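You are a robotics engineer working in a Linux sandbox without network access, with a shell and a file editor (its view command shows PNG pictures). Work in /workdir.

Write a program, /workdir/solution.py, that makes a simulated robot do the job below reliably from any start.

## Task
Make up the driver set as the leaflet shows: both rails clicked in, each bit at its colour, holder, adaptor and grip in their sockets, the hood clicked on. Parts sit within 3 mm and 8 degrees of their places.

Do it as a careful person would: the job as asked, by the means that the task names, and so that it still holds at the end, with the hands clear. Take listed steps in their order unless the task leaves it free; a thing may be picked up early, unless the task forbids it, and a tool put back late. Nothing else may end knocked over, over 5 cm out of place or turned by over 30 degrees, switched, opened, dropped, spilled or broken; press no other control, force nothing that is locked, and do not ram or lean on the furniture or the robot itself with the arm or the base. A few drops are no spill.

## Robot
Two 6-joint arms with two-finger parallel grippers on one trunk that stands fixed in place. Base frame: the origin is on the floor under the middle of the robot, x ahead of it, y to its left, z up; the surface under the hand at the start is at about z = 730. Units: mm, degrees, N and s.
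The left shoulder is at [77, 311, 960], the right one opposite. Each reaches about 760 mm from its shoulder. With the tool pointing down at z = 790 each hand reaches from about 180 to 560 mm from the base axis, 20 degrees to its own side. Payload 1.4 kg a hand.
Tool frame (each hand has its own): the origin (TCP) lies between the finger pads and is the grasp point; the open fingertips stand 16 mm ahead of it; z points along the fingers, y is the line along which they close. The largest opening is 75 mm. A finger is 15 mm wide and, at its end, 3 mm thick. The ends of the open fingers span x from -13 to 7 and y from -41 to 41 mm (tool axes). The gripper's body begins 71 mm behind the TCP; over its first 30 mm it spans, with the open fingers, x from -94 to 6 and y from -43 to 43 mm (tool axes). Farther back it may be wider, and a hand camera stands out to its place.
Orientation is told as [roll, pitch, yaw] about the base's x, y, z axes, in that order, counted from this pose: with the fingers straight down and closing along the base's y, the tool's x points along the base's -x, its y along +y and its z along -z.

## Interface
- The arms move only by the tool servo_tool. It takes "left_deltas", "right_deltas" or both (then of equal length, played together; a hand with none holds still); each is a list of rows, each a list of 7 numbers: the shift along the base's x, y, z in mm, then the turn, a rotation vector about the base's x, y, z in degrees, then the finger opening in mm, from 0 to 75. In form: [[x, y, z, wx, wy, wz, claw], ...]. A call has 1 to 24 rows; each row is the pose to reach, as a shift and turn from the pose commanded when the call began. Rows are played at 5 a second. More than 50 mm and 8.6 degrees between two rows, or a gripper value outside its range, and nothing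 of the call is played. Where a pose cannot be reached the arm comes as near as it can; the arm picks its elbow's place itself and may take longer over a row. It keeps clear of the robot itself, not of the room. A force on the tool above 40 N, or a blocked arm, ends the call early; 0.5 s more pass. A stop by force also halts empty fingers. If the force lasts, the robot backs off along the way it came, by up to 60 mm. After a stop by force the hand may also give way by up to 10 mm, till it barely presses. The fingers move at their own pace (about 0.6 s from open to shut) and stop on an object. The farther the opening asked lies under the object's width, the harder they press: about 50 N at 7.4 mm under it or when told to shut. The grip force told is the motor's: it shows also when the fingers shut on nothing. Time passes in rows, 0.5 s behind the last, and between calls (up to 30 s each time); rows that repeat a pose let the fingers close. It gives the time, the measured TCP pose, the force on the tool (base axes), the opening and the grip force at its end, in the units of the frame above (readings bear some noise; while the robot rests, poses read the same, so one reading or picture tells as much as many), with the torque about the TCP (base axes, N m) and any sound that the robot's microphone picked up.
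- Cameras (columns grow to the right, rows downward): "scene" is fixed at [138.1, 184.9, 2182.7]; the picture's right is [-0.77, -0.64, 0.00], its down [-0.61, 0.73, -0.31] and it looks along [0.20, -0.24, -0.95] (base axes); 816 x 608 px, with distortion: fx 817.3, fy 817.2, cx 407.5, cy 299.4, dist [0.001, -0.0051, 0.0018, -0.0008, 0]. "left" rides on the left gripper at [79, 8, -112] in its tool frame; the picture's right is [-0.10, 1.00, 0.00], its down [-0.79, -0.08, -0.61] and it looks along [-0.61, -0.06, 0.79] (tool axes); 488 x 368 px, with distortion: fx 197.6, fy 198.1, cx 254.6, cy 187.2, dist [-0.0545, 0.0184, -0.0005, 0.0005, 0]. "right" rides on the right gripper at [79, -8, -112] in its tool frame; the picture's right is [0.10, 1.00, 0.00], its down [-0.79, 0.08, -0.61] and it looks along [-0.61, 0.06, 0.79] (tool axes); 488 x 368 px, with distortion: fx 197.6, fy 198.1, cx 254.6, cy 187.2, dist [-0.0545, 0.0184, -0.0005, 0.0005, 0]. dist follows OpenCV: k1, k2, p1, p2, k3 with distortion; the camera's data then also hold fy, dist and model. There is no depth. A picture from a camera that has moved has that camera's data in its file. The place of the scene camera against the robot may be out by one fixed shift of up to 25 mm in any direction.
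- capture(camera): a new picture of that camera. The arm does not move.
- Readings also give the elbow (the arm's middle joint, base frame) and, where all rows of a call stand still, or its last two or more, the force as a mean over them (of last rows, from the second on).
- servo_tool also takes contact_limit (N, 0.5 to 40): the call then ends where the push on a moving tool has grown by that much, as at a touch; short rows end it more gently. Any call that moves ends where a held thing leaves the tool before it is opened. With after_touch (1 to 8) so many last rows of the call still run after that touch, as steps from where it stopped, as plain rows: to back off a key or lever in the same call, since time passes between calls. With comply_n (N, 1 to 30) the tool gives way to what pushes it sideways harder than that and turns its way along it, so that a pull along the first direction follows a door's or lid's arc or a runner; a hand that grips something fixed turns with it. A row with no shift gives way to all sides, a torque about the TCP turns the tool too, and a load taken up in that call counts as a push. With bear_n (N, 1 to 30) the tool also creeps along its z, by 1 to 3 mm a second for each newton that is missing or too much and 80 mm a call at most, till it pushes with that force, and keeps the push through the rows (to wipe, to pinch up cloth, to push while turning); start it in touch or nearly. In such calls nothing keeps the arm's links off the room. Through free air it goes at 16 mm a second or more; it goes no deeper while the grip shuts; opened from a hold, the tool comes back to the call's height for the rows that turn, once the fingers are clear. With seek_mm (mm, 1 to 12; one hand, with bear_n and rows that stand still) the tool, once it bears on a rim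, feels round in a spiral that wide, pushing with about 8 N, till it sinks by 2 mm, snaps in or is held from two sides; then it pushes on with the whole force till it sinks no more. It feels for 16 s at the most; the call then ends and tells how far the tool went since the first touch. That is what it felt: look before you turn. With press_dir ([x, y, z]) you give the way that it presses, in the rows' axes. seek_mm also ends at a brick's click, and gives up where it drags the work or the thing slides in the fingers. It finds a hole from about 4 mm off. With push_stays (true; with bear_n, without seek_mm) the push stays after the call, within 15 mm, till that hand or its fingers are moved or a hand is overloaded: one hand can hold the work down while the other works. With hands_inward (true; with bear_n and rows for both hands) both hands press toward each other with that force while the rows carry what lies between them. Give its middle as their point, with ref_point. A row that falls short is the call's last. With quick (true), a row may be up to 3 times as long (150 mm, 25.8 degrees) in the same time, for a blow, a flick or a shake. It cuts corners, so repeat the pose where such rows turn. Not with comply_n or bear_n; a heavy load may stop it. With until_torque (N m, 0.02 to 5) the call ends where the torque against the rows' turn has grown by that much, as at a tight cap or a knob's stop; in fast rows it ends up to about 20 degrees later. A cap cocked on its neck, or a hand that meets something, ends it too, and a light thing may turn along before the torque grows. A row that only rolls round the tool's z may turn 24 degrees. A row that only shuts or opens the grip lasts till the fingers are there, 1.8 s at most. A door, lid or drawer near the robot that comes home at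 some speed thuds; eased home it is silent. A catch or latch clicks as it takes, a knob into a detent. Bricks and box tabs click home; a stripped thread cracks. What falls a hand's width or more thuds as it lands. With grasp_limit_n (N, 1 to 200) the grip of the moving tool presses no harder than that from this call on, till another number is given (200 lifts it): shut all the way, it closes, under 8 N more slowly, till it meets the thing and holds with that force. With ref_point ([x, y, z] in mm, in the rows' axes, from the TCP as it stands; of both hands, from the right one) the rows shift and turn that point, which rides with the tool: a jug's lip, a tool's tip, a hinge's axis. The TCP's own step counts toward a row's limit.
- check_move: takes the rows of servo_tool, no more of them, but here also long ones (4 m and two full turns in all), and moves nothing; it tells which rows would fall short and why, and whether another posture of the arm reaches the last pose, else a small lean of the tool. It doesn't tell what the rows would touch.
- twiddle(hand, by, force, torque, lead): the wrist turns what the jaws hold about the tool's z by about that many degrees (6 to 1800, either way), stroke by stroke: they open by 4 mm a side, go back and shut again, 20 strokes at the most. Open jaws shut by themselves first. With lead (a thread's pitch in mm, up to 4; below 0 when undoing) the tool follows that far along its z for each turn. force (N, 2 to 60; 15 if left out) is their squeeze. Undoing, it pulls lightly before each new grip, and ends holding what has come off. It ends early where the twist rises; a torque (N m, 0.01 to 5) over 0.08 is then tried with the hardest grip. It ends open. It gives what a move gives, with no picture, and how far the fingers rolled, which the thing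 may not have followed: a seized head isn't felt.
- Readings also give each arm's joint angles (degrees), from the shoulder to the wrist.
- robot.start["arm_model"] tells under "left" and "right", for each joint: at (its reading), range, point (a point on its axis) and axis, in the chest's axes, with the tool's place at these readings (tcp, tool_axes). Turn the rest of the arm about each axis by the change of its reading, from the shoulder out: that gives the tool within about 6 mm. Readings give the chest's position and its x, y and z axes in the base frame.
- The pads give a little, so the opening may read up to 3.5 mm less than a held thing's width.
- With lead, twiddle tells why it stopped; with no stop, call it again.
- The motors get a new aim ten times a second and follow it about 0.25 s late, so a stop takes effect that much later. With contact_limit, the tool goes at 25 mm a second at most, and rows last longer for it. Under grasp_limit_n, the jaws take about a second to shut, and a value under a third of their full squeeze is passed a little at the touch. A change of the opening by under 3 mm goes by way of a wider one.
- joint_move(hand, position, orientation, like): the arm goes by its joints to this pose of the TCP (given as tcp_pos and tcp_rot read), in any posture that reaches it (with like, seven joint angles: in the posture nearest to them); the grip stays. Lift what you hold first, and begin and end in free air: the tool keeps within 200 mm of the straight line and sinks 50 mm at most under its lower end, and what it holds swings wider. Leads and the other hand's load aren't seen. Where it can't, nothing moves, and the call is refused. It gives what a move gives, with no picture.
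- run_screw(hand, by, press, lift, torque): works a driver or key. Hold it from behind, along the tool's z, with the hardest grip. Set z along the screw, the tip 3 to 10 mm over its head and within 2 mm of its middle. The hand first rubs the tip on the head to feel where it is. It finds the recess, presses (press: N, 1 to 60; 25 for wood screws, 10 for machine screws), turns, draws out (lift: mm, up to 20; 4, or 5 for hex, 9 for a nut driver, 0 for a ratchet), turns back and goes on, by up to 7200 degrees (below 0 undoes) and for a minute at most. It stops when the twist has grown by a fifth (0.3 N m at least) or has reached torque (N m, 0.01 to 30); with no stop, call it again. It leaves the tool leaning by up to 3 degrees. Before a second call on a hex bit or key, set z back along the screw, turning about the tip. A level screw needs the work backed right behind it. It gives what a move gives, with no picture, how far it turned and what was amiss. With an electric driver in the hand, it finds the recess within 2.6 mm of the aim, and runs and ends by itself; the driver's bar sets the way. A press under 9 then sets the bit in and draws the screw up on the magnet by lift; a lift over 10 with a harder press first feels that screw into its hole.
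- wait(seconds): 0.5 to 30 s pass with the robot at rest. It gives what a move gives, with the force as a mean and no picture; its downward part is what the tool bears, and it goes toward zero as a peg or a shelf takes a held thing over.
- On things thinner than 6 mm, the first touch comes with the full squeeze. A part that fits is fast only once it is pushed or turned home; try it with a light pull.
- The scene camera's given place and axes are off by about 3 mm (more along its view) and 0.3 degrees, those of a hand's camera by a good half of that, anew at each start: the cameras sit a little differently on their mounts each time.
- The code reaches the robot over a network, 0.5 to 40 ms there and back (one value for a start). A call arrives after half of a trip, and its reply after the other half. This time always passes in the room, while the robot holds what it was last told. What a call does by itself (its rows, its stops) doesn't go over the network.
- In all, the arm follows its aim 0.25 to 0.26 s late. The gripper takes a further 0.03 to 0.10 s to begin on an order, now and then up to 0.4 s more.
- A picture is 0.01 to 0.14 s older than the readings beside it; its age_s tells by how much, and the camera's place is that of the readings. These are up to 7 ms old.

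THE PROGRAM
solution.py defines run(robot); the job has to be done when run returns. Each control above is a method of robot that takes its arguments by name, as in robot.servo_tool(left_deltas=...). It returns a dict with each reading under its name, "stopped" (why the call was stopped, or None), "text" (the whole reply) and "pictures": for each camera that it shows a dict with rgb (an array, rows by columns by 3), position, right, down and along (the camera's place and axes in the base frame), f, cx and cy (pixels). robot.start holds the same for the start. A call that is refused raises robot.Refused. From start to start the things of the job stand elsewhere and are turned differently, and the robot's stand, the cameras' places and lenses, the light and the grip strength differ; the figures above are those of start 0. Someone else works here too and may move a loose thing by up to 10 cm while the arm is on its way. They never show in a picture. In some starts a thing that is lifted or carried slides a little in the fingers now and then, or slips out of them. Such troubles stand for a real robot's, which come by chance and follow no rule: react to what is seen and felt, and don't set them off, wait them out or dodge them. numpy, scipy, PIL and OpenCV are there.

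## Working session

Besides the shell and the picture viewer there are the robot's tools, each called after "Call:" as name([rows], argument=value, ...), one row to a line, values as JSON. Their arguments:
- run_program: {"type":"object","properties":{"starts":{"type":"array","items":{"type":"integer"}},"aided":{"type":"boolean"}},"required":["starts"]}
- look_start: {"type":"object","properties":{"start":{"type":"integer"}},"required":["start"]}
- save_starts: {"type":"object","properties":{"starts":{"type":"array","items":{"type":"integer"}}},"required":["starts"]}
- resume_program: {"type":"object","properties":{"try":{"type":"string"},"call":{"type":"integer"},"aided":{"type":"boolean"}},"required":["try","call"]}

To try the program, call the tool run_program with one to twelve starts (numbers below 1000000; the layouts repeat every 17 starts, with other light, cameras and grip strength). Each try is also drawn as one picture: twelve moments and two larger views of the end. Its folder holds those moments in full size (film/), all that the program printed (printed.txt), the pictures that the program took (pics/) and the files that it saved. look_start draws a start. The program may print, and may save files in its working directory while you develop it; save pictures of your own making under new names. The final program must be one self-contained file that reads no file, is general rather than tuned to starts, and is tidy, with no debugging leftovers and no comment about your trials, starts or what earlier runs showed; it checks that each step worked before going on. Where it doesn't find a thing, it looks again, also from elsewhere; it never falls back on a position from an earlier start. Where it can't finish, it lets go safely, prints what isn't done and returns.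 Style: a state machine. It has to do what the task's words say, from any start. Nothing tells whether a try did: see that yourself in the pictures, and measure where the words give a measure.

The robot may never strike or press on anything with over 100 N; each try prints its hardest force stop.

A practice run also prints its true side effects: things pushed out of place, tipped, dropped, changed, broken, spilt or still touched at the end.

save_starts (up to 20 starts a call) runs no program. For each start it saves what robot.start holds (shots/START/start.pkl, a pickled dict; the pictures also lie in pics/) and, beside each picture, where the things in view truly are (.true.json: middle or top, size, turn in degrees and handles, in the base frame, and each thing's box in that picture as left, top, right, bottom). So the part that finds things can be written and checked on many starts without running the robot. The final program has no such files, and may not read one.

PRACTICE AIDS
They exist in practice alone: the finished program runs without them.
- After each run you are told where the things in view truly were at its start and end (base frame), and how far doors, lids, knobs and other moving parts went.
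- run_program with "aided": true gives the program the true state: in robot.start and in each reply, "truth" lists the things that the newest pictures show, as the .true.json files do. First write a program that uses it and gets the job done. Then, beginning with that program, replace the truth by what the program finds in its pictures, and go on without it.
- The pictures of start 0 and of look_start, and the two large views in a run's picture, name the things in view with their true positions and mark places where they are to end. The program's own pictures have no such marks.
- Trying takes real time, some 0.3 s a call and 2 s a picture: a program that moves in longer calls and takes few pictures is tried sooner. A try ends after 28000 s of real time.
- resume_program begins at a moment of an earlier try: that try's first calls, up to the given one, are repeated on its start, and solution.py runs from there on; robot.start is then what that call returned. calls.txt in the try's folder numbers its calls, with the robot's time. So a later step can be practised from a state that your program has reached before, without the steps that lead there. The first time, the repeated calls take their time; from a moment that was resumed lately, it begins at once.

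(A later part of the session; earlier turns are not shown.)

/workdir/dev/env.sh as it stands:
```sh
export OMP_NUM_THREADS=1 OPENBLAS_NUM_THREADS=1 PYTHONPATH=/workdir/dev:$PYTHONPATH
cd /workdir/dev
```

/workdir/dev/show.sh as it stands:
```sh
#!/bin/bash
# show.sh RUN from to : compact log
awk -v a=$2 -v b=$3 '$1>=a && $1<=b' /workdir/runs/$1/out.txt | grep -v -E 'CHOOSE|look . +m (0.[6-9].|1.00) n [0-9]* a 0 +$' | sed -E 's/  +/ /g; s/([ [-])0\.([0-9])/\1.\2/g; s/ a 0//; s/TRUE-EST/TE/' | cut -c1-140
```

```bash
. /workdir/dev/env.sh; ./show.sh 028_start32 334 392 | grep -v trimmed | cut -c1-130; echo ...; ./show.sh 028_start32 470 580 | grep -v "trimmed\|check\|SURVEY" | cut -c1-130
```

```text
334 look r m .80 n 772 held .52 TE [-.72 .65 -.30] tilt 1/0
334 push 2.35 3 .00 -> [.26 -.67 .65 -.08 -.01 -.38] [-5.5 -.70 4.4] 
334 LET_GO pink bit right
338 check pink bit [1.8 .22 .10 .29] 25.60 .95
338 APPROACH white bit right
338 pick right l49 t0 True [30.3]
340 GRASP white bit right
342 align [-.02 -.07 -2.5 -.27 .00 .22] 1.73
348 shut 10.60 [26.9 -.00 27.0]
350 look r m .97 n 256 held .36 TE [1.20 1.05 -9.0] tilt 11/1
350 slid white bit [7.2 .19 6.3 -.01 -.00 .01] .36 .72 40.40 41.00
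350 lifted 10.60
350 CARRY white bit right
350 way 1.97 seat l49 t0 [43.8]
353 look r m .91 n 695 held .84 TE [-.50 2.0 .05] tilt 11/0
354 LINE_UP white bit right
355 look r m .84 n 772 held .86 TE [-.42 1.5 .28] tilt 11/1
355 align [2.2 .97 1.9 .32 -.53 -.08] 1.58
364 look r m .83 n 785 held .78 TE [-1.16 1.48 -.15] tilt 11/0
364 align [.05 -.44 -.53 -.12 .15 -.42] .58
368 dip -> [-.36 .07 11.3 .04 .48 .28]
368 SLIP_IN white bit right
370 look r m .84 n 768 held .81 TE [-.81 1.37 .64] tilt 13/1
370 push 5 2 .00 -> [.11 -.11 11.7 1.26 .25 -.48] [2.5 -2.5 7.2] 
370 BACK_OFF white bit right
372 LINE_UP white bit right
373 look r m .84 n 775 held .81 TE [-.69 1.37 .09] tilt 13/2
373 align [2.8 -1.23 1.7 -1.33 -.56 .54] 2.29
379 look r m .84 n 778 held .91 TE [-.88 1.36 .38] tilt 12/1
379 align [.15 -.11 .00 -.97 .64 -.32] .35
380 dip -> [-.41 -.31 11.3 1.10 -.07 .20]
380 SLIP_IN white bit right
382 look r m .85 n 764 held .84 TE [-.56 1.09 .83] tilt 13/1
382 push 5 2 .00 -> [-.22 .51 11.6 1.34 .32 -.66] [2.3 -3.3 9.1] 
382 BACK_OFF white bit right
384 LINE_UP white bit right
385 look r m .87 n 771 held .79 TE [-.25 2.1 .79] tilt 13/2
385 align [2.1 2.4 1.44 -1.5 -.33 .69] 2.78
391 look r m .83 n 788 held .87 TE [-1.26 2.2 .13] tilt 13/3
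391 align [-.45 -.02 -.29 -2.2 .99 -.38] .68
...
471 look r m .83 n 787 held .84 TE [-.53 1.43 .38] tilt 14/3
471 align [-.65 .00 -1.14 -2.9 .74 -.00] .80
472 dip -> [.26 .32 11.6 3.0 -.09 -.00]
472 SLIP_IN white bit right
474 look r m .85 n 772 held .84 TE [-1.11 2.1 .51] tilt 14/3
474 push 5 2 .00 -> [.18 .25 12.0 3.0 .28 -.63] [1.10 -3.3 8.5] 
474 BACK_OFF white bit right
476 SETBACK the part does not go in
476 RECOVER white bit right
479 look r m .92 n 659 held .88 TE [-1.02 1.7 .32] tilt 14/3
479 CARRY white bit right
479 way 7.26 [-68.0 60.0 .00] l49 t0 [81.6]
482 look r m .88 n 863 held .67 TE [.67 .06 .68] tilt 11/0
482 SET_DOWN white bit right
484 look r m .73 n 834 held .71 TE [-.13 -.44 1.03] tilt 11/0
484 align [-1.17 .55 1.28 -.03 .07 .26] .47
485 LET_GO white bit right
489 found white bit [-95.0 71.2 6.1] [-1.00 .00 .00] 1.16 .64 False False
489 APPROACH white bit right
489 pick right l15 t0 False [123.9]
491 GRASP white bit right
493 align [1.13 .63 1.18 -.03 -.27 -.25] 1.23
495 shut 10.60 [31.1 .00 5.3]
497 look r m .83 n 1168 held .38 TE [11.8 -1.9 .39] tilt 90/90
497 slid white bit [-.40 -.03 -1.42 .02 -.01 .06] .38 .69 31.20 30.90
497 lifted 10.60
497 CARRY white bit right
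497 way 20.33 [-120.5 33.2 -4.0] l15 t0 [75.3]
499 look r m .87 n 674 held .56 TE [-5.8 10.9 -2.8] tilt 90/90
499 SET_DOWN white bit right
501 look r m .87 n 503 held .55 TE [-5.9 10.7 -2.1] tilt 90/90
501 align [.29 2.3 .27 .29 -.07 .14] .50
503 LET_GO white bit right
507 FIND white bit right
509 found white bit [-134.0 54.8 -4.0] [-1.00 -.00 .00] .80 .73 False False
509 APPROACH white bit right
509 pick right l-32 t0 False [78.0]
511 GRASP white bit right
513 align [.97 -.58 -.27 -.08 -.18 -.94] .83
515 floor -1.61 -1.43 [-3.3 -4.1 8.4]
516 floor -.21 -1.64 [-3.0 -3.3 9.5]
517 shut 10.80 [24.9 .00 30.5]
519 look r m .89 n 935 held .21 TE [-5.6 9.7 .26] tilt 90/90
519 lifted 10.80
519 CARRY white bit right
519 way 8.24 [-68.0 60.0 .00] l57 t0 [72.0]
522 look r m .91 n 808 held .29 TE [-.47 -.08 11.9] tilt 180/0
522 SET_DOWN white bit right
524 look r m .68 n 654 held .31 TE [-2.5 -1.17 11.1] tilt 179/1
524 align [1.8 2.2 3.3 .79 -.70 .46] 1.31
527 LET_GO white bit right
531 found white bit [-43.9 50.3 6.0] [-1.00 .00 -.00] .94 .57 False False
531 APPROACH white bit right
531 FIND white bit right
533 found white bit [-77.9 56.5 24.8] [.00 -.01 1.00] .82 .85 False False
533 APPROACH white bit right
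533 pick right l19 t0 True [60.0]
536 GRASP white bit right
538 align [.65 .35 .77 -.01 .15 .09] .75
539 shut 10.60 [11.8 .00 36.8]
541 look r m .82 n 658 held .33 TE [2.0 -1.6 .42] tilt 180/1
541 slid white bit [3.4 .18 9.5 .09 .01 -.03] .33 .66 34.80 32.80
541 lifted 10.60
541 CARRY white bit right
541 way .08 seat l20 t0 [76.5]
544 look r m .86 n 665 held .63 TE [.79 -1.7 10.4] tilt 180/1
545 LINE_UP white bit right
546 look r m .84 n 607 held .67 TE [-.59 -2.0 10.6] tilt 180/0
546 align [-.75 .83 -1.01 .16 .17 .07] .99
555 dip -> [-1.28 -.31 9.4 -.22 .84 -.13]
555 SLIP_IN white bit right
557 look r m .84 n 595 held .60 TE [.28 -1.7 10.2] tilt 179/0
557 push 5 2 .00 -> [-3.1 -.93 2.4 -.10 .54 -.14] [2.6 .20 1.8] 
559 look r m .84 n 599 held .57 TE [.24 -1.7 10.2] tilt 180/0
559 push 2.90 3 .00 -> [-3.0 -.92 2.4 -.05 .26 -.13] [4.6 .30 4.9] 
561 look r m .84 n 601 held .61 TE [-.76 -1.7 10.3] tilt 180/0
561 push 2.86 6 .00 -> [-2.9 -.85 2.3 .00 .02 -.37] [1.6 -1.10 11.3] 
561 LET_GO white bit right
565 doubt adaptor 28.80 .23
565 INSPECT white bit right
569 found adaptor [7.6 -158.7 22.5] [.01 -.02 1.00] 1.46 .68 False False
571 FIND white bit right
```

```bash
. /workdir/dev/env.sh; ./show.sh 028_start22 525 560 | grep -v "trimmed\|check\|SURVEY" | cut -c1-150; echo; ./show.sh 028_start46 68 83 | grep -v "trimmed\|check\|SURVEY" | cut -c1-150; echo; ./show.sh 028_start32 68 110 | grep -v "trimmed\|check\|SURVEY" | cut -c1-150
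```

```text
525 doubt hood 198.00 .99
525 APPROACH hood right
525 pick right l28 t0 True [24.8]
527 doubt hood 164.00 .97
527 found hood [56.9 -237.4 29.8] [.00 .00 1.00] 1.43 .97 False False
527 GRASP hood right
529 align [.96 .90 -.93 -.06 .05 .21] 1.13
537 shut 57.80 [20.5 .00 47.5]
538 SETBACK stopped in row 12 (right hand): the held thing left the tool; the commanded pose is now the measured one
538 RECOVER hood right
540 SETBACK the jaws are empty
540 RECOVER hood right
541 FIND hood right
543 found hood [67.9 -241.5 29.8] [.00 -.00 1.00] 1.34 .96 False False
543 APPROACH hood right
543 pick right l9 t-7 True [33.8]
545 doubt hood 215.00 .97
545 found hood [68.1 -241.4 29.8] [.00 -.00 1.00] 1.44 .97 False False
545 GRASP hood right
547 align [1.8 1.36 2.4 .02 -.46 -.25] 2.32
553 shut 59.80 [-.45 .00 57.0]
555 look r m .83 n 330 held .24 TE [-3.8 -.45 -3.7] tilt 0/8
555 lifted 59.80
555 CARRY hood right
555 way .51 seat l10 t0 [29.5]
557 look r m .71 n 525 held .19 TE [-3.9 -.55 -3.8] tilt 8/0
558 LINE_UP hood right
559 look r m .71 n 460 held .16 TE [-2.4 -2.0 -3.8] tilt 7/1
559 align [.28 -2.2 -8.8 -.21 .91 -.30] 4.43

69 floor -8.94 -2.84 [-5.6 1.40 8.4]
70 floor -.10 -2.94 [-1.9 .80 10.0]
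73 shut 15.20 [2.6 -.00 20.2]
75 look l m .68 n 673 held .72 TE [-.02 .32 .18] tilt 15/16
75 lifted 15.20
75 CARRY rail left
75 way 7.77 [-68.0 -20.0 .00] l19 t0 [65.8]
78 look l m .88 n 512 held .75 TE [.88 .12 -.02] tilt 2/1
78 SET_DOWN rail left
79 SETBACK stopped in row 11 (left hand): the held thing left the tool; the commanded pose is now the measured one
79 RECOVER rail left
81 SETBACK the jaws are empty
81 RECOVER rail left
83 FIND rail left

68 doubt rail 147.00 .09
68 found rail [193.0 -26.1 3.2] [-.09 -.31 .95] 1.26 .67 True False
68 face [-.91 -.27 .31] .87 .03
70 doubt rail 141.00 .71
70 face [.35 -.00 .94] .59 1.57
70 face [-.90 -.27 .34] .76 .05
70 APPROACH rail right
70 pick right l-4 t-38 False [60.4]
72 doubt rail 103.00 .70
72 APPROACH rail right
72 pick right l27 t31 False [42.9]
75 doubt rail 147.00 .72
75 GRASP rail right
77 align [-.59 2.6 -.44 -.62 -.12 .71] 1.88
80 shut .00 [26.8 -7.0 -5.2]
80 SETBACK the jaws are empty
80 RECOVER rail right
82 FIND rail right
84 found rail [213.6 -21.1 -2.0] [-.00 1.00 -.00] .39 .89 False False
84 face [-.97 -.24 .00] .62 .06
84 face [.00 .00 1.00] .74 .02
84 APPROACH rail right
84 pick right l20 t28 False [15.3]
86 doubt rail 111.00 .81
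86 found rail [213.5 -21.3 -2.0] [.00 1.00 .00] .41 .80 False False
86 face [-.00 -.00 1.00] .81 .03
86 GRASP rail right
88 align [-.85 1.05 -1.8 -.22 -.13 .29] 1.58
91 floor -11.32 -3.15 [1.5 .30 8.5]
92 floor -.19 -3.34 [-6.3 -2.2 8.1]
95 shut 13.40 [2.5 -7.0 12.1]
97 look r m .88 n 263 held .55 TE [-1.02 -4.0 -.00] tilt 66/66
97 slid rail [-2.5 -.19 -1.09 -.09 -.51 .08] .55 .85 78.00 74.00
97 lifted 13.40
97 CARRY rail right
97 way 19.72 [-61.0 60.0 8.0] l18 t0 [121.4]
101 look r m .91 n 598 held .93 TE [.82 .67 .10] tilt 90/90
101 SET_DOWN rail right
102 SETBACK stopped in row 8 (right hand): the held thing left the tool; the commanded pose is now the measured one
102 RECOVER rail right
104 SETBACK the jaws are empty
104 RECOVER rail right
106 FIND rail right
108 found rail [-64.0 60.1 8.0] [-.00 -1.00 -.00] 1.41 .74 False False
108 face [-1.00 .00 -.00] .42 .65
108 face [-.00 .00 1.00] .87 .02
108 APPROACH rail right
108 pick right l9 t0 False [103.2]
110 doubt rail 71.00 .33
110 GRASP rail right
```

```bash
cd /workdir; for r in runs/028_start* runs/023_start*; do grep -B1 "slid [a-z]* bit\|slid holder\|slid adaptor\|slid grip" $r/out.txt | grep -v "^--" | sed -E 's/  +/ /g; s/look . m [0-9.]* n [0-9]* a . //; s/([ [-])0\.([0-9])/\1.\2/g' | paste - - | awk -v r=${r##*start} '{print r": "$0}' | cut -c1-150; done
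```

```text
0: 297 held .29 TRUE-EST [-.64 -.81 -1.46] tilt 1/2	297 slid yellow bit [1.13 -.06 1.29 -.05 -.01 .04] .29 .67 35.10 37.10
0: 449 held .31 TRUE-EST [.59 -.30 .71] tilt 0/0	449 slid white bit [-.72 -.02 -1.9 .03 -.00 -.01] .31 .63 34.50 34.50
21: 128 held .44 TRUE-EST [.28 .01 -.31] tilt 1/0	128 slid red bit [.15 -.10 .45 -.03 -.00 .01] .44 .55 33.80 33.80
21: 275 held .39 TRUE-EST [-.15 -1.07 -.06] tilt 1/1	275 slid purple bit [.86 .01 1.01 -.04 -.00 .03] .39 .54 42.10 40.10
22: 151 held .39 TRUE-EST [-.82 1.45 .02] tilt 1/1	151 slid red bit [.67 -.16 1.23 .02 -.01 -.01] .39 .64 28.70 28.60
22: 195 held .48 TRUE-EST [1.07 -1.6 .56] tilt 0/0	195 slid orange bit [-.48 -.05 -.77 .05 -.00 -.03] .48 .64 35.10 35.10
22: 211 held .46 TRUE-EST [.34 -1.9 -.28] tilt 0/0	211 slid orange bit [.31 .16 .53 .11 -.01 -.06] .46 .67 33.10 28.70
22: 262 held .47 TRUE-EST [-.25 -.29 -.14] tilt 0/0	262 slid green bit [.48 -.02 .58 .00 -.00 -.00] .47 .58 41.40 38.80
22: 386 held .43 TRUE-EST [.13 -.27 .56] tilt 1/1	386 slid white bit [-.37 -.14 -1.05 -.02 -.00 .01] .43 .61 31.50 32.20
24: 152 held .58 TRUE-EST [-.44 .80 .35] tilt 0/0	152 slid red bit [-.34 .02 -.92 .02 .00 -.01] .58 .72 29.10 29.20
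25: 192 held .50 TRUE-EST [.73 -.03 .37] tilt 2/1	192 slid red bit [.39 .04 1.15 .04 -.01 -.01] .50 .76 30.50 29.50
25: 219 held .38 TRUE-EST [-.30 -.84 -.26] tilt 0/0	219 slid orange bit [.56 .21 1.01 .09 -.00 -.05] .38 .60 29.40 25.30
25: 448 held .56 TRUE-EST [.36 -.44 -.90] tilt 0/1	448 slid adaptor [-.63 .32 -1.15 .02 .00 -.01] .56 .70 39.00 39.10
25: 450 held .56 TRUE-EST [-.24 -1.02 -1.5] tilt 0/1	450 slid adaptor [.59 -.05 1.07 -.01 -.01 .00] .56 .76 39.10 38.10
25: 462 held .17 TRUE-EST [-.51 -1.05 -.16] tilt 1/0	462 slid adaptor [6.1 -.03 10.5 -.01 -.01 .00] .17 .46 29.10 22.00
30: 260 held .59 TRUE-EST [.39 .45 .66] tilt 1/0	260 slid blue bit [-.42 .13 -.71 -.04 -.00 .02] .59 .72 33.70 33.70
30: 291 held .44 TRUE-EST [.61 .82 -.36] tilt 1/0	291 slid purple bit [.44 -.05 .51 -.00 -.00 .01] .44 .57 41.90 36.90
30: 322 held .47 TRUE-EST [.27 .76 1.10] tilt 0/1	322 slid pink bit [-.68 .03 -.84 -.00 -.00 .01] .47 .57 35.50 32.90
31: 368 held .43 TRUE-EST [1.41 -.98 -.30] tilt 1/1	368 slid white bit [-.54 -.05 -1.41 -.02 .00 .01] .43 .63 29.50 26.10
32: 241 held .51 TRUE-EST [-.67 -.58 -.33] tilt 1/0	241 slid green bit [.59 -.01 .70 -.00 -.00 .00] .51 .62 34.50 34.50
32: 267 held .59 TRUE-EST [1.14 -.32 .28] tilt 1/1	267 slid blue bit [-.25 .06 -.68 .01 .00 -.00] .59 .70 32.60 32.90
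32: 350 held .36 TRUE-EST [1.20 1.05 -9.0] tilt 11/1	350 slid white bit [7.2 .19 6.3 -.01 -.00 .01] .36 .72 40.40 41.00
32: 497 held .38 TRUE-EST [11.8 -1.9 .39] tilt 90/90	497 slid white bit [-.40 -.03 -1.42 .02 -.01 .06] .38 .69 31.20 30.90
32: 541 held .33 TRUE-EST [2.0 -1.6 .42] tilt 180/1	541 slid white bit [3.4 .18 9.5 .09 .01 -.03] .33 .66 34.80 32.80
46: 179 held .56 TRUE-EST [.37 -.96 -.44] tilt 0/0	179 slid red bit [.19 -.08 .58 -.05 -.00 .02] .56 .67 36.60 36.60
46: 370 held .36 TRUE-EST [-.30 -.75 -.01] tilt 1/1	370 slid white bit [.62 -.15 .77 .03 -.01 -.03] .36 .57 40.20 39.20
65: 414 held .57 TRUE-EST [-.27 -.52 -.70] tilt 0/0	414 slid white bit [-.19 -.12 -.53 -.09 .00 .03] .57 .67 35.90 32.90
65: 437 held .26 TRUE-EST [1.9 -.67 .22] tilt 0/0	437 slid holder [-.59 -.03 -1.6 -.08 -.00 .03] .26 .90 43.00 45.10
10: 308 held .31 TRUE-EST [.64 -.80 -.05] tilt 0/0	308 slid pink bit [.50 .01 .87 -.00 -.00 -.00] .31 .59 27.10 26.10
10: 373 held .26 TRUE-EST [2.1 -.31 -.35] tilt 1/0	373 slid holder [-.46 .08 -1.26 -.11 -.00 .04] .26 .89 42.70 42.95
16: 182 held .36 TRUE-EST [1.46 .33 .53] tilt 0/1	182 slid yellow bit [-.36 -.06 -1.9 .05 .00 -.01] .36 .56 34.90 34.90
2: 384 held .35 TRUE-EST [.72 -.18 .31] tilt 1/1	384 slid pink bit [.83 -.13 .98 .01 .00 -.00] .35 .54 34.20 34.20
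2: 407 held .53 TRUE-EST [.67 .63 .57] tilt 1/1	407 slid pink bit [-.25 -.00 -.43 -.05 .00 .02] .53 .66 36.70 35.70
6: 246 held .48 TRUE-EST [.54 .26 .21] tilt 1/1	246 slid blue bit [-.27 -.05 -.73 -.02 -.00 .01] .48 .58 30.40 30.00
```

```bash
. /workdir/dev/env.sh; cat ds.py; ./show.sh 028_start25 440 470 | grep -v "trimmed\|check\|SURVEY" | cut -c1-150;  ./show.sh 028_start32 569 615 | grep -v "trimmed\|check" | cut -c1-100 | head -40
```

```text
from lib import *
from rig import load
import hooks;hooks.S['quiet']=True
TN={'rail':'bit rail','holder':'silver bit holder','adaptor':'gold socket adaptor','grip':'stubby grip','hood':'clear hood'}
def tname(n): return TN.get(n,n.replace(' bit',' collar bit'))
PARTS={p.name:p for p in set_of_parts()};BOARD,CASES,LEAF=board_shape(),case_shape(),leaflet_shape()
def tframe(p,t,flip=1):
    tilt=t.get('tilt',0);ax=turn(EZ*t['yaw'])@(turn(EX*tilt*flip) if isinstance(p,Block) else turn(EY*tilt*flip))
    return pose(np.array(t['centre'])-ax@p.middle,ax)
def looks(run,only=None):
    C=load(f'/workdir/runs/{run}/calls.pkl');s0=int(run.split('start')[1])%17;known={}
    for c in C:
        for t in c[2].get('truth',[]) or []:
            if 'centre' in t: known[(t['name'],*np.round(t['centre']))]=t
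    for s in load(f'/workdir/runs/{run}/shots.pkl'):
        if only and s['n'] not in only: continue
        v=View(C[s['n']][2]['pictures'][s['side']],s['frame'],s['mount']);M=s['fixed'][0]@pose(-np.array(CASE[s0]+(740,)))
        B=[Body(BOARD,s['fixed'][0]),Body(CASES,s['fixed'][1]),Body(LEAF,s['fixed'][2],used=False),Body(finger_shape(s['opening']),np.eye(4),on_hand=True,used=False)]
        K=[Body(PARTS[n].shape,f,None,h,u) for n,f,h,u,_,_ in s['parts']]
        T=[(n,M@tframe(p,t),t) for n,p in PARTS.items() for t in known.values() if t['name']==tname(n)]
        yield s,v,B,K,T
RUNS14=[f'014_start{k}' for k in(4,8,15,0,12,7,14,16)]
if __name__=='__main__':
    run,ks,sc=sys.argv[1],eval(sys.argv[2]),float(sys.argv[3]);crop=eval(sys.argv[5]) if len(sys.argv)>5 else None;raw=len(sys.argv)>6
    ims=[];L=[]
    for s,v,B,K,T in looks(run,ks):
        if raw: B=[Body(BOARD,pose((0,0,-1e4)))];K=[]
        ims.append(overlay(v,B+K,sc,crop));L.append(s['n'])
    mont(ims,int(sys.argv[4]),1,'/workdir/v/a.png',L)
441 found adaptor [-13.0 -150.7 22.6] [-.00 .01 1.00] 1.46 .75 False False
441 APPROACH adaptor right
441 pick right l29 t0 True [120.2]
443 GRASP adaptor right
445 align [.14 -.30 -.31 -.09 -.30 .01] .33
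446 shut 11.60 [16.7 .00 33.7]
448 look r m .81 n 547 held .56 TE [.36 -.44 -.90] tilt 0/1
448 slid adaptor [-.63 .32 -1.15 .02 .00 -.01] .56 .70 39.00 39.10
448 lifted 11.60
448 CARRY adaptor right
448 way .46 seat l29 t0 [135.8]
450 look r m .89 n 953 held .56 TE [-.24 -1.02 -1.5] tilt 0/1
450 slid adaptor [.59 -.05 1.07 -.01 -.01 .00] .56 .76 39.10 38.10
451 LINE_UP adaptor right
452 look r m .86 n 973 held .33 TE [-.64 -.74 .18] tilt 0/0
452 align [.82 1.03 -.44 .22 -.11 .01] 1.53
454 look r m .85 n 957 held .26 TE [-.50 -.51 -.13] tilt 1/0
454 align [-.15 .10 -.75 -.21 .06 .43] .40
456 dip -> [-.58 -.06 11.0 -.12 .51 -.48]
456 SLIP_IN adaptor right
458 look r m .85 n 961 held .25 TE [-.53 -1.07 .13] tilt 0/0
458 push 5 2 .00 -> [.48 .15 9.5 -.12 .02 -.54] [-.70 -1.00 6.8] 
460 look r m .82 n 961 held .22 TE [-.54 -1.08 -.28] tilt 1/0
460 push 6 3 .00 -> [.60 .13 6.9 -.08 -.22 -.56] [-.80 -.30 7.4] 
462 look r m .83 n 915 held .17 TE [-.51 -1.05 -.16] tilt 1/0
462 slid adaptor [6.1 -.03 10.5 -.01 -.01 .00] .17 .46 29.10 22.00
462 push 6 3 .00 -> [.74 .06 -7.3 .04 -.35 -.64] [-2.1 -.30 8.4] 
462 LET_GO adaptor right
466 APPROACH grip right
466 pick right l19 t0 True [58.4]
468 GRASP grip right
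470 align [1.37 -1.8 1.6 -.82 -.06 -.46] 1.96
569 found adaptor [7.6 -158.7 22.5] [.01 -.02 1.00] 1.46 .68 False False
571 FIND white bit right
571 SURVEY white bit right
573 SURVEY white bit right
575 SURVEY white bit right
577 SURVEY white bit right
579 SURVEY white bit right
581 SURVEY white bit right
583 SURVEY white bit right
585 SURVEY white bit right
587 SURVEY white bit right
589 SURVEY white bit right
591 SURVEY white bit right
593 SURVEY white bit right
595 found white bit [228.8 -111.5 -4.0] [-1.00 -.00 .00] .64 .55 False False
595 APPROACH white bit right
595 FIND white bit right
595 SURVEY white bit right
597 found white bit [233.4 -113.2 -3.9] [-1.00 .00 .00] .84 .66 False False
597 APPROACH white bit right
597 FIND white bit right
597 SURVEY white bit right
599 SURVEY white bit right
601 SURVEY white bit right
603 SURVEY white bit right
605 SURVEY white bit right
607 found white bit [230.4 -111.9 -4.0] [-1.00 -.00 .00] .78 .56 False False
607 APPROACH white bit right
607 FIND white bit right
607 SURVEY white bit right
609 found white bit [231.6 -113.2 -3.8] [-1.00 -.00 .00] .93 .58 False False
609 APPROACH white bit right
609 FIND white bit right
609 SURVEY white bit right
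611 FINISH white bit right
612 END cpu 232 real 1743
```

```bash
cd /workdir; cat src/30_vision.py
```

```text
# ---------------------------------------------------------------------------------------------
# Vision: the edges of the models are matched to the edges in a picture.
# ---------------------------------------------------------------------------------------------

TAP = 0.5                                   # spacing of the readings across an edge, px
TAPS = (np.arange(16) - 7.5) * TAP
NEAR = 15.0                                 # nothing closer to a camera is looked at
GAMMA = 2.2                                 # of the cameras


def slope_filter(count, blur):
    """Takes readings across an edge to their blurred slope."""
    gaps = (np.arange(count - 1)[:, None] - np.arange(count - 1)[None, :]) * TAP
    smooth = np.exp(-0.5 * (gaps / blur) ** 2) * TAP / (blur * np.sqrt(2 * np.pi))
    return (smooth @ np.diff(np.eye(count), axis=0) / TAP).astype(np.float32)


def as_light(colours):
    """Runs of colours as amounts of light, in which a lens blurs evenly, on about their own scale."""
    level = colours.mean(axis=(-2, -1), keepdims=True) + 8
    return level / GAMMA * ((colours + 8) / level) ** GAMMA


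class View:
    """An undistorted picture. Its camera sits at mount on a carrier (a tool) whose pose is frame."""

    def __init__(self, picture, frame=None, mount=None):
        lens = np.array([[picture["f"], 0, picture["cx"]], [0, picture.get("fy", picture["f"]), picture["cy"]],
                         [0, 0, 1]])
        rows, columns = picture["rgb"].shape[:2]
        self.f, self.centre = float(picture["f"]), np.array([picture["cx"] + 16.0, picture["cy"] + 12.0])
        plain = np.array([[self.f, 0, self.centre[0]], [0, self.f, self.centre[1]], [0, 0, 1]])
        mx, my = cv2.initUndistortRectifyMap(lens, np.asarray(picture.get("dist", np.zeros(5)), float), None,
                                             plain, (columns + 32, rows + 24), cv2.CV_32FC1)
        self.image = cv2.remap(picture["rgb"].astype(np.float32), mx, my, cv2.INTER_CUBIC,
                               borderMode=cv2.BORDER_REPLICATE).clip(0, 255)
        self.valid = (mx > 4) & (my > 4) & (mx < columns - 5) & (my < rows - 5)
        self.frame = camera_pose(picture) if frame is None else frame
        self.mount = np.eye(4) if mount is None else mount
        self.play, self.blurred = None, {}

    @property
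    def camera(self):
        return self.frame @ self.mount

    def fixed(self):
        view = copy.copy(self)
        view.play = None
        return view

    def placing(self, body):
        """The pose of a body in the camera's frame."""
        return inverse(self.mount if body.on_hand else self.camera) @ body.frame

    def pixels(self, points):
        return points[..., :2] / np.maximum(points[..., 2:], NEAR) * self.f + self.centre

    def project(self, points):
        return self.pixels(carry(inverse(self.camera), points))

    def inside(self, pixels):
        at = np.clip(np.round(pixels), 0, np.array(self.valid.shape[::-1]) - 1).astype(int)
        return self.valid[at[..., 1], at[..., 0]]

    def read(self, pixels, image=None):
        grid = pixels.astype(np.float32)
        return cv2.remap(self.image if image is None else image, grid[..., 0], grid[..., 1], cv2.INTER_LINEAR,
                         borderMode=cv2.BORDER_REPLICATE)

    def slopes(self, blur):
        """The picture's slopes to the right and downward, scaled so that a clear edge has length 1."""
        if blur not in self.blurred:
            soft = cv2.GaussianBlur(self.image, (0, 0), blur)
            both = np.dstack([cv2.Sobel(soft, cv2.CV_32F, 1, 0), cv2.Sobel(soft, cv2.CV_32F, 0, 1)]) / 8
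            size = np.sqrt(np.sum(both ** 2, axis=2, keepdims=True))
            self.blurred[blur] = both / (size + 7.0 / blur) * self.valid[..., None]
        return self.blurred[blur]

    def ground(self, pixels, height):
        """Where the rays of these pixels meet a level plane."""
        flat = (np.asarray(pixels, float) - self.centre) / self.f
        rays = np.concatenate([flat, np.ones(flat.shape[:-1] + (1,))], -1) @ self.camera[:3, :3].T
        return self.camera[:3, 3] + rays * (height - self.camera[2, 3]) / rays[..., 2:]

    def cast(self, bodies, pixels):
        """What the models show at these pixels: colour, depth, the body's number and its trust."""
        u, v = pixels.reshape(-1, 2).T.astype(np.float32)
        rays = np.c_[(u - self.centre[0]) / self.f, (v - self.centre[1]) / self.f, np.ones(len(u))]
        colour = np.tile(np.float32(UNKNOWN), (len(u), 1))
        depth, owner, trust = np.full(len(u), 1e5), np.full(len(u), -1), np.ones(len(u))
        for number, body in enumerate(bodies):
            placing = self.placing(body)
            eye, up = inverse(placing)[:3, 3], self.camera[2, :3] @ placing[:3, :3]
            corners = carry(placing, body.shape.corners)
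            drawn, first = self.pixels(corners), body.shape.first_corner
            low, high = np.minimum.reduceat(drawn, first), np.maximum.reduceat(drawn, first)
            cut = np.minimum.reduceat(corners[:, 2], first) < NEAR
            low[cut], high[cut] = -1e5, 1e5
            wanted = ((np.maximum.reduceat(corners[:, 2], first) > NEAR) & (low[:, 0] < u.max())
                      & (high[:, 0] > u.min()) & (low[:, 1] < v.max()) & (high[:, 1] > v.min()))
            for k in np.flatnonzero(wanted):
                piece = body.shape.pieces[k]
                near = np.flatnonzero((u > low[k, 0]) & (u < high[k, 0]) & (v > low[k, 1]) & (v < high[k, 1]))
                if not len(near):
                    continue
                rate = (piece.normals @ placing[:3, :3].T) @ rays[near].T + 1e-12
                reach = (piece.offsets - piece.normals @ eye)[:, None] / rate
                entries = np.where(rate < 0, reach, -1e9)
                entry = entries.max(0)
                hit = (entry < np.where(rate > 0, reach, 1e9).min(0)) & (entry > 0) & (entry < depth[near])
                near = near[hit]
                lit = (piece.normals @ up).clip(0)[entries[:, hit].argmax(0)]
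                colour[near] = np.c_[1 - lit, lit] @ piece.colours
                depth[near], owner[near], trust[near] = entry[hit], number, piece.trust
        size = pixels.shape[:-1]
        return colour.reshape(size + (3,)), depth.reshape(size), owner.reshape(size), trust.reshape(size)


def camera_pose(picture):
    axes = np.column_stack([picture["right"], picture["down"], picture["along"]])
    return pose(picture["position"], Rotation.from_matrix(axes).as_matrix())


class Edges:
    """Points on the model edges that a view should show, with the change of colour across each."""

    def __init__(self, view, bodies, spacing=3.0):
        found = [self.along_edges(view, body, spacing) + (number,) for number, body in enumerate(bodies)
                 if body.used]
        local, seen, across, weight = (np.concatenate([f[k] for f in found]) for k in range(4))
        owner = np.concatenate([np.full(len(f[0]), f[4]) for f in found])
        keep = np.zeros(len(local), bool)
        slope = np.zeros((len(local), len(TAPS) - 1, 3), np.float32)
        pixels = view.pixels(seen)
        if len(local):
            colour, depth, shown, trust = view.cast(bodies, pixels[:, None] + TAPS[:, None] * across[:, None])
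            gap = np.abs(depth[:, 7:9] - seen[:, 2:]) < 1.0 + 2.0 * seen[:, 2:] / view.f
            keep = (gap & (shown[:, 7:9] == owner[:, None])).any(1) & (trust[:, 3:-3].min(1) > 0)
            keep &= np.linalg.norm(colour[:, 7] - colour[:, 8], axis=1) > 12
            slope = slope_filter(len(TAPS), 0.9) @ as_light(colour)
            slope *= np.exp(-0.5 * ((TAPS[1:] - TAP / 2) / 1.6) ** 2).astype(np.float32)[:, None]
        self.local, self.pixels, self.across = local[keep], pixels[keep], across[keep]
        self.weight, self.owner, self.slope = weight[keep], owner[keep], slope[keep]

    @staticmethod
    def along_edges(view, body, spacing):
        shape, placing = body.shape, view.placing(body)
        facing = (shape.normals @ inverse(placing)[:3, 3] > shape.offsets)[shape.faces]
        ends = carry(placing, shape.ends)
        drawn = (facing[:, 0] != facing[:, 1]) | (shape.sharp & facing[:, 0])
        drawn &= (shape.trust > 0) & (ends[:, :, 2].max(1) > NEAR)
        ends, trust = ends[drawn], shape.trust[drawn]
        run = ends[:, 1] - ends[:, 0]
        for k in (0, 1):
            behind = ends[:, k, 2] < NEAR
            ends[behind, k] += run[behind] * ((NEAR - ends[behind, k, 2]) / run[behind, 2])[:, None]
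        flat = view.pixels(ends)
        span = np.linalg.norm(flat[:, 1] - flat[:, 0], axis=1)
        gap = np.where(span > 150, 2.5 * spacing, spacing)
        counts = np.diff(np.floor(np.r_[0, np.cumsum(span / gap)] + 0.5)).astype(int)
        edge = np.repeat(np.arange(len(span)), counts)
        share = (np.arange(len(edge)) - np.repeat(np.cumsum(counts) - counts, counts) + 0.5) / counts[edge]
        near, far = (1 - share) / ends[edge, 0, 2], share / ends[edge, 1, 2]
        seen = (ends[edge, 0] * near[:, None] + ends[edge, 1] * far[:, None]) / (near + far)[:, None]
        across = unit(flat[:, 1] - flat[:, 0])[edge][:, ::-1] * [1, -1]
        keep = view.inside(view.pixels(seen))
        return carry(inverse(placing), seen[keep]), seen[keep], across[keep], trust[edge][keep]

    def match(self, view, reach):
        """For each point: how far across its edge the picture shows it, and how alike (0 to 1)."""
        steps = int(round(reach / TAP))
        line = (np.arange(len(TAPS) + 2 * steps) - 7.5 - steps) * TAP
        colour = view.read(self.pixels[:, None] + line[:, None] * self.across[:, None])
        slope = slope_filter(len(line), 0.5) @ as_light(colour)
        windows = np.lib.stride_tricks.sliding_window_view(slope, len(TAPS) - 1, axis=1)
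        wanted = self.slope / np.linalg.norm(self.slope, axis=(1, 2), keepdims=True)
        answer = np.einsum("nsct,ntc->ns", windows, wanted)
        taper = np.exp(-0.5 * ((TAPS[1:] - TAP / 2) / 2.2) ** 2)
        power = np.einsum("nsct,t->ns", windows ** 2, taper)
        floor = 4.0 + 0.12 * np.linalg.norm(self.slope, axis=(1, 2))[:, None]
        alike = answer / np.sqrt(power + floor ** 2)
        peaks = (answer[:, 1:-1] >= answer[:, :-2]) & (answer[:, 1:-1] >= answer[:, 2:])
        liking = np.where(peaks, alike[:, 1:-1] - 0.12 * (np.arange(1 - steps, steps) / steps) ** 2, -1)
        best, rows = liking.argmax(1) + 1, np.arange(len(liking))
        left, middle, right = (answer[rows, best + k] for k in (-1, 0, 1))
        fine = np.clip((right - left) / np.maximum(2 * (2 * middle - left - right), 1e-6), -0.5, 0.5)
        return (best - steps + fine) * TAP, np.where(liking.max(1) > -1, alike[rows, best], 0).clip(0, 1)

    def motion(self, view, bodies, free):
        """Where the points are drawn now, and how they move in the picture with each free pose."""
        seen = np.zeros((len(self.local), 3))
        moves = np.zeros((len(self.local), 3, 6 * len(free)))
        for number, body in enumerate(bodies):
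            rows = np.flatnonzero(self.owner == number)
            if not len(rows):
                continue
            seen[rows] = carry(view.placing(body), self.local[rows])
            placed = carry(body.frame, self.local[rows])
            back = (view.mount if body.on_hand else view.camera)[:3, :3].T
            for k, item in enumerate(free):
                if item is body or (item is view and not body.on_hand):
                    arm = np.radians(placed - item.frame[:3, 3])
                    spin = np.stack([np.cross(axis, arm) for axis in np.eye(3)], axis=2)
                    both = np.concatenate([np.broadcast_to(np.eye(3), spin.shape), spin], axis=2)
                    moves[rows, :, 6 * k:6 * k + 6] = back @ both * (1 if item is body else -1)
        depth = np.maximum(seen[:, 2], NEAR)[:, None, None]
        return view.pixels(seen), view.f * (moves[:, :2] - seen[:, :2, None] / depth * moves[:, 2:]) / depth


def stiffness(play):
    """Weights of a pose's prior, from six spreads or from a full matrix of weights."""
    play = np.asarray(play, float)
    return np.diag(1 / play ** 2) if play.ndim == 1 else play


def fit(views, bodies, reaches=(4.0, 2.0), priors=None):
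    """Moves the free views and bodies till the models' edges lie on those of the pictures."""
    free = [item for item in views + bodies if item.play is not None]
    priors = priors or {}
    priors = [priors.get(item, item.frame) for item in free]
    held = np.zeros((6 * len(free),) * 2)
    for k, item in enumerate(free):
        held[6 * k:6 * k + 6, 6 * k:6 * k + 6] = stiffness(item.play)
    normal = held
    for reach in reaches:
        found = []
        for view in views:
            edges = Edges(view, bodies)
            if len(edges.local):
                offset, alike = edges.match(view, reach)
                found.append((view, edges, np.sum(edges.pixels * edges.across, axis=1) + offset, alike))
        tally = np.zeros((len(bodies), 2))
        for width in np.linspace(reach + 0.5, max(0.4 * reach, 1.0), 4):
            normal = held.copy()
            pull = held @ np.concatenate([step_between(i.frame, p) for i, p in zip(free, priors)] or [[]])
            tally[:] = 0
            for view, edges, target, alike in found:
                pixels, moves = edges.motion(view, bodies, free)
                slope = np.einsum("nc,nck->nk", edges.across, moves)
                miss = target - np.sum(pixels * edges.across, axis=1)
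                good = np.clip((alike - 0.35) / 0.4, 0, 1)
                weight = edges.weight * good * np.clip(1 - (miss / width) ** 2, 0, 1) ** 2 / (0.5 * width) ** 2
                normal += slope.T @ (slope * weight[:, None])
                pull += slope.T @ (miss * weight)
                np.add.at(tally, edges.owner, edges.weight[:, None] * np.c_[np.ones(len(miss)),
                                                                            good * (np.abs(miss) < 1.0)])
            if free:
                for item, step in zip(free, np.linalg.solve(normal, pull).reshape(-1, 6)):
                    item.frame = nudged(item.frame, step)
    for body, (seen, matched) in zip(bodies, tally):
        body.seen, body.match = seen, matched / max(seen, 1e-6)
    if free:
        spread = np.linalg.inv(normal)
        for k, item in enumerate(free):
            item.spread = spread[6 * k:6 * k + 6, 6 * k:6 * k + 6]


def edge_score(slopes, edges, pixels):
    """For each guess of where the edge points are drawn: how well the picture agrees, up to 1."""
    wanted = unit(edges.slope.sum(1))
    wanted = np.c_[wanted * edges.across[:, :1], wanted * edges.across[:, 1:]] * edges.weight[:, None]
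    at = np.clip(pixels + 0.5, 0, np.array(slopes.shape[1::-1]) - 1).astype(np.int32)
    there = slopes.reshape(-1, 6)[at[..., 1] * slopes.shape[1] + at[..., 0]]
    return there.reshape(len(at), -1) @ wanted.ravel().astype(np.float32) / edges.weight.sum()


def search(view, bodies, item, rounds=(4.0, 2.5, 1.5), seed=0):
    """Tries many poses of one view or body within its play and keeps the one that fits best."""
    edges = Edges(view, bodies, spacing=6.0 if item is view else 2.5)
    if len(edges.local) < 8:
        return
    pixels, moves = edges.motion(view, bodies, [item])
    moves = moves.reshape(-1, 6).astype(np.float32)
    held = stiffness(item.play)
    chance = np.random.default_rng(seed)
    centre, scatter = np.zeros(6), np.linalg.inv(held) * 1.5
    for blur in rounds:
        slopes = view.slopes(blur)
        for _ in range(2):
            steps = np.vstack([centre, chance.multivariate_normal(centre, scatter, 500)])
            drawn = pixels.astype(np.float32) + (steps.astype(np.float32) @ moves.T).reshape(len(steps), -1, 2)
            score = edge_score(slopes, edges, drawn) - 0.002 * np.sum(steps @ held * steps, axis=1)
            best = steps[np.argsort(-score)[:20]]
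            centre, scatter = best[0], np.cov(best.T) + 0.05 * scatter
    item.frame = nudged(item.frame, centre)


def sweep(view, bodies, body, frames, blur):
    """Puts a body at that one of the frames at which its edges fit the picture best, and tells how well."""
    edges, slopes = Edges(view, bodies, spacing=6.0), view.slopes(blur)
    if not len(edges.local):
        return 0.0
    scores = np.concatenate([edge_score(slopes, edges, view.pixels(carry_each(inverse(view.camera) @ some, edges.local)))
                             for some in np.array_split(frames, len(frames) // 1000 + 1)])
    body.frame = frames[scores.argmax()]
    return scores.max()
```

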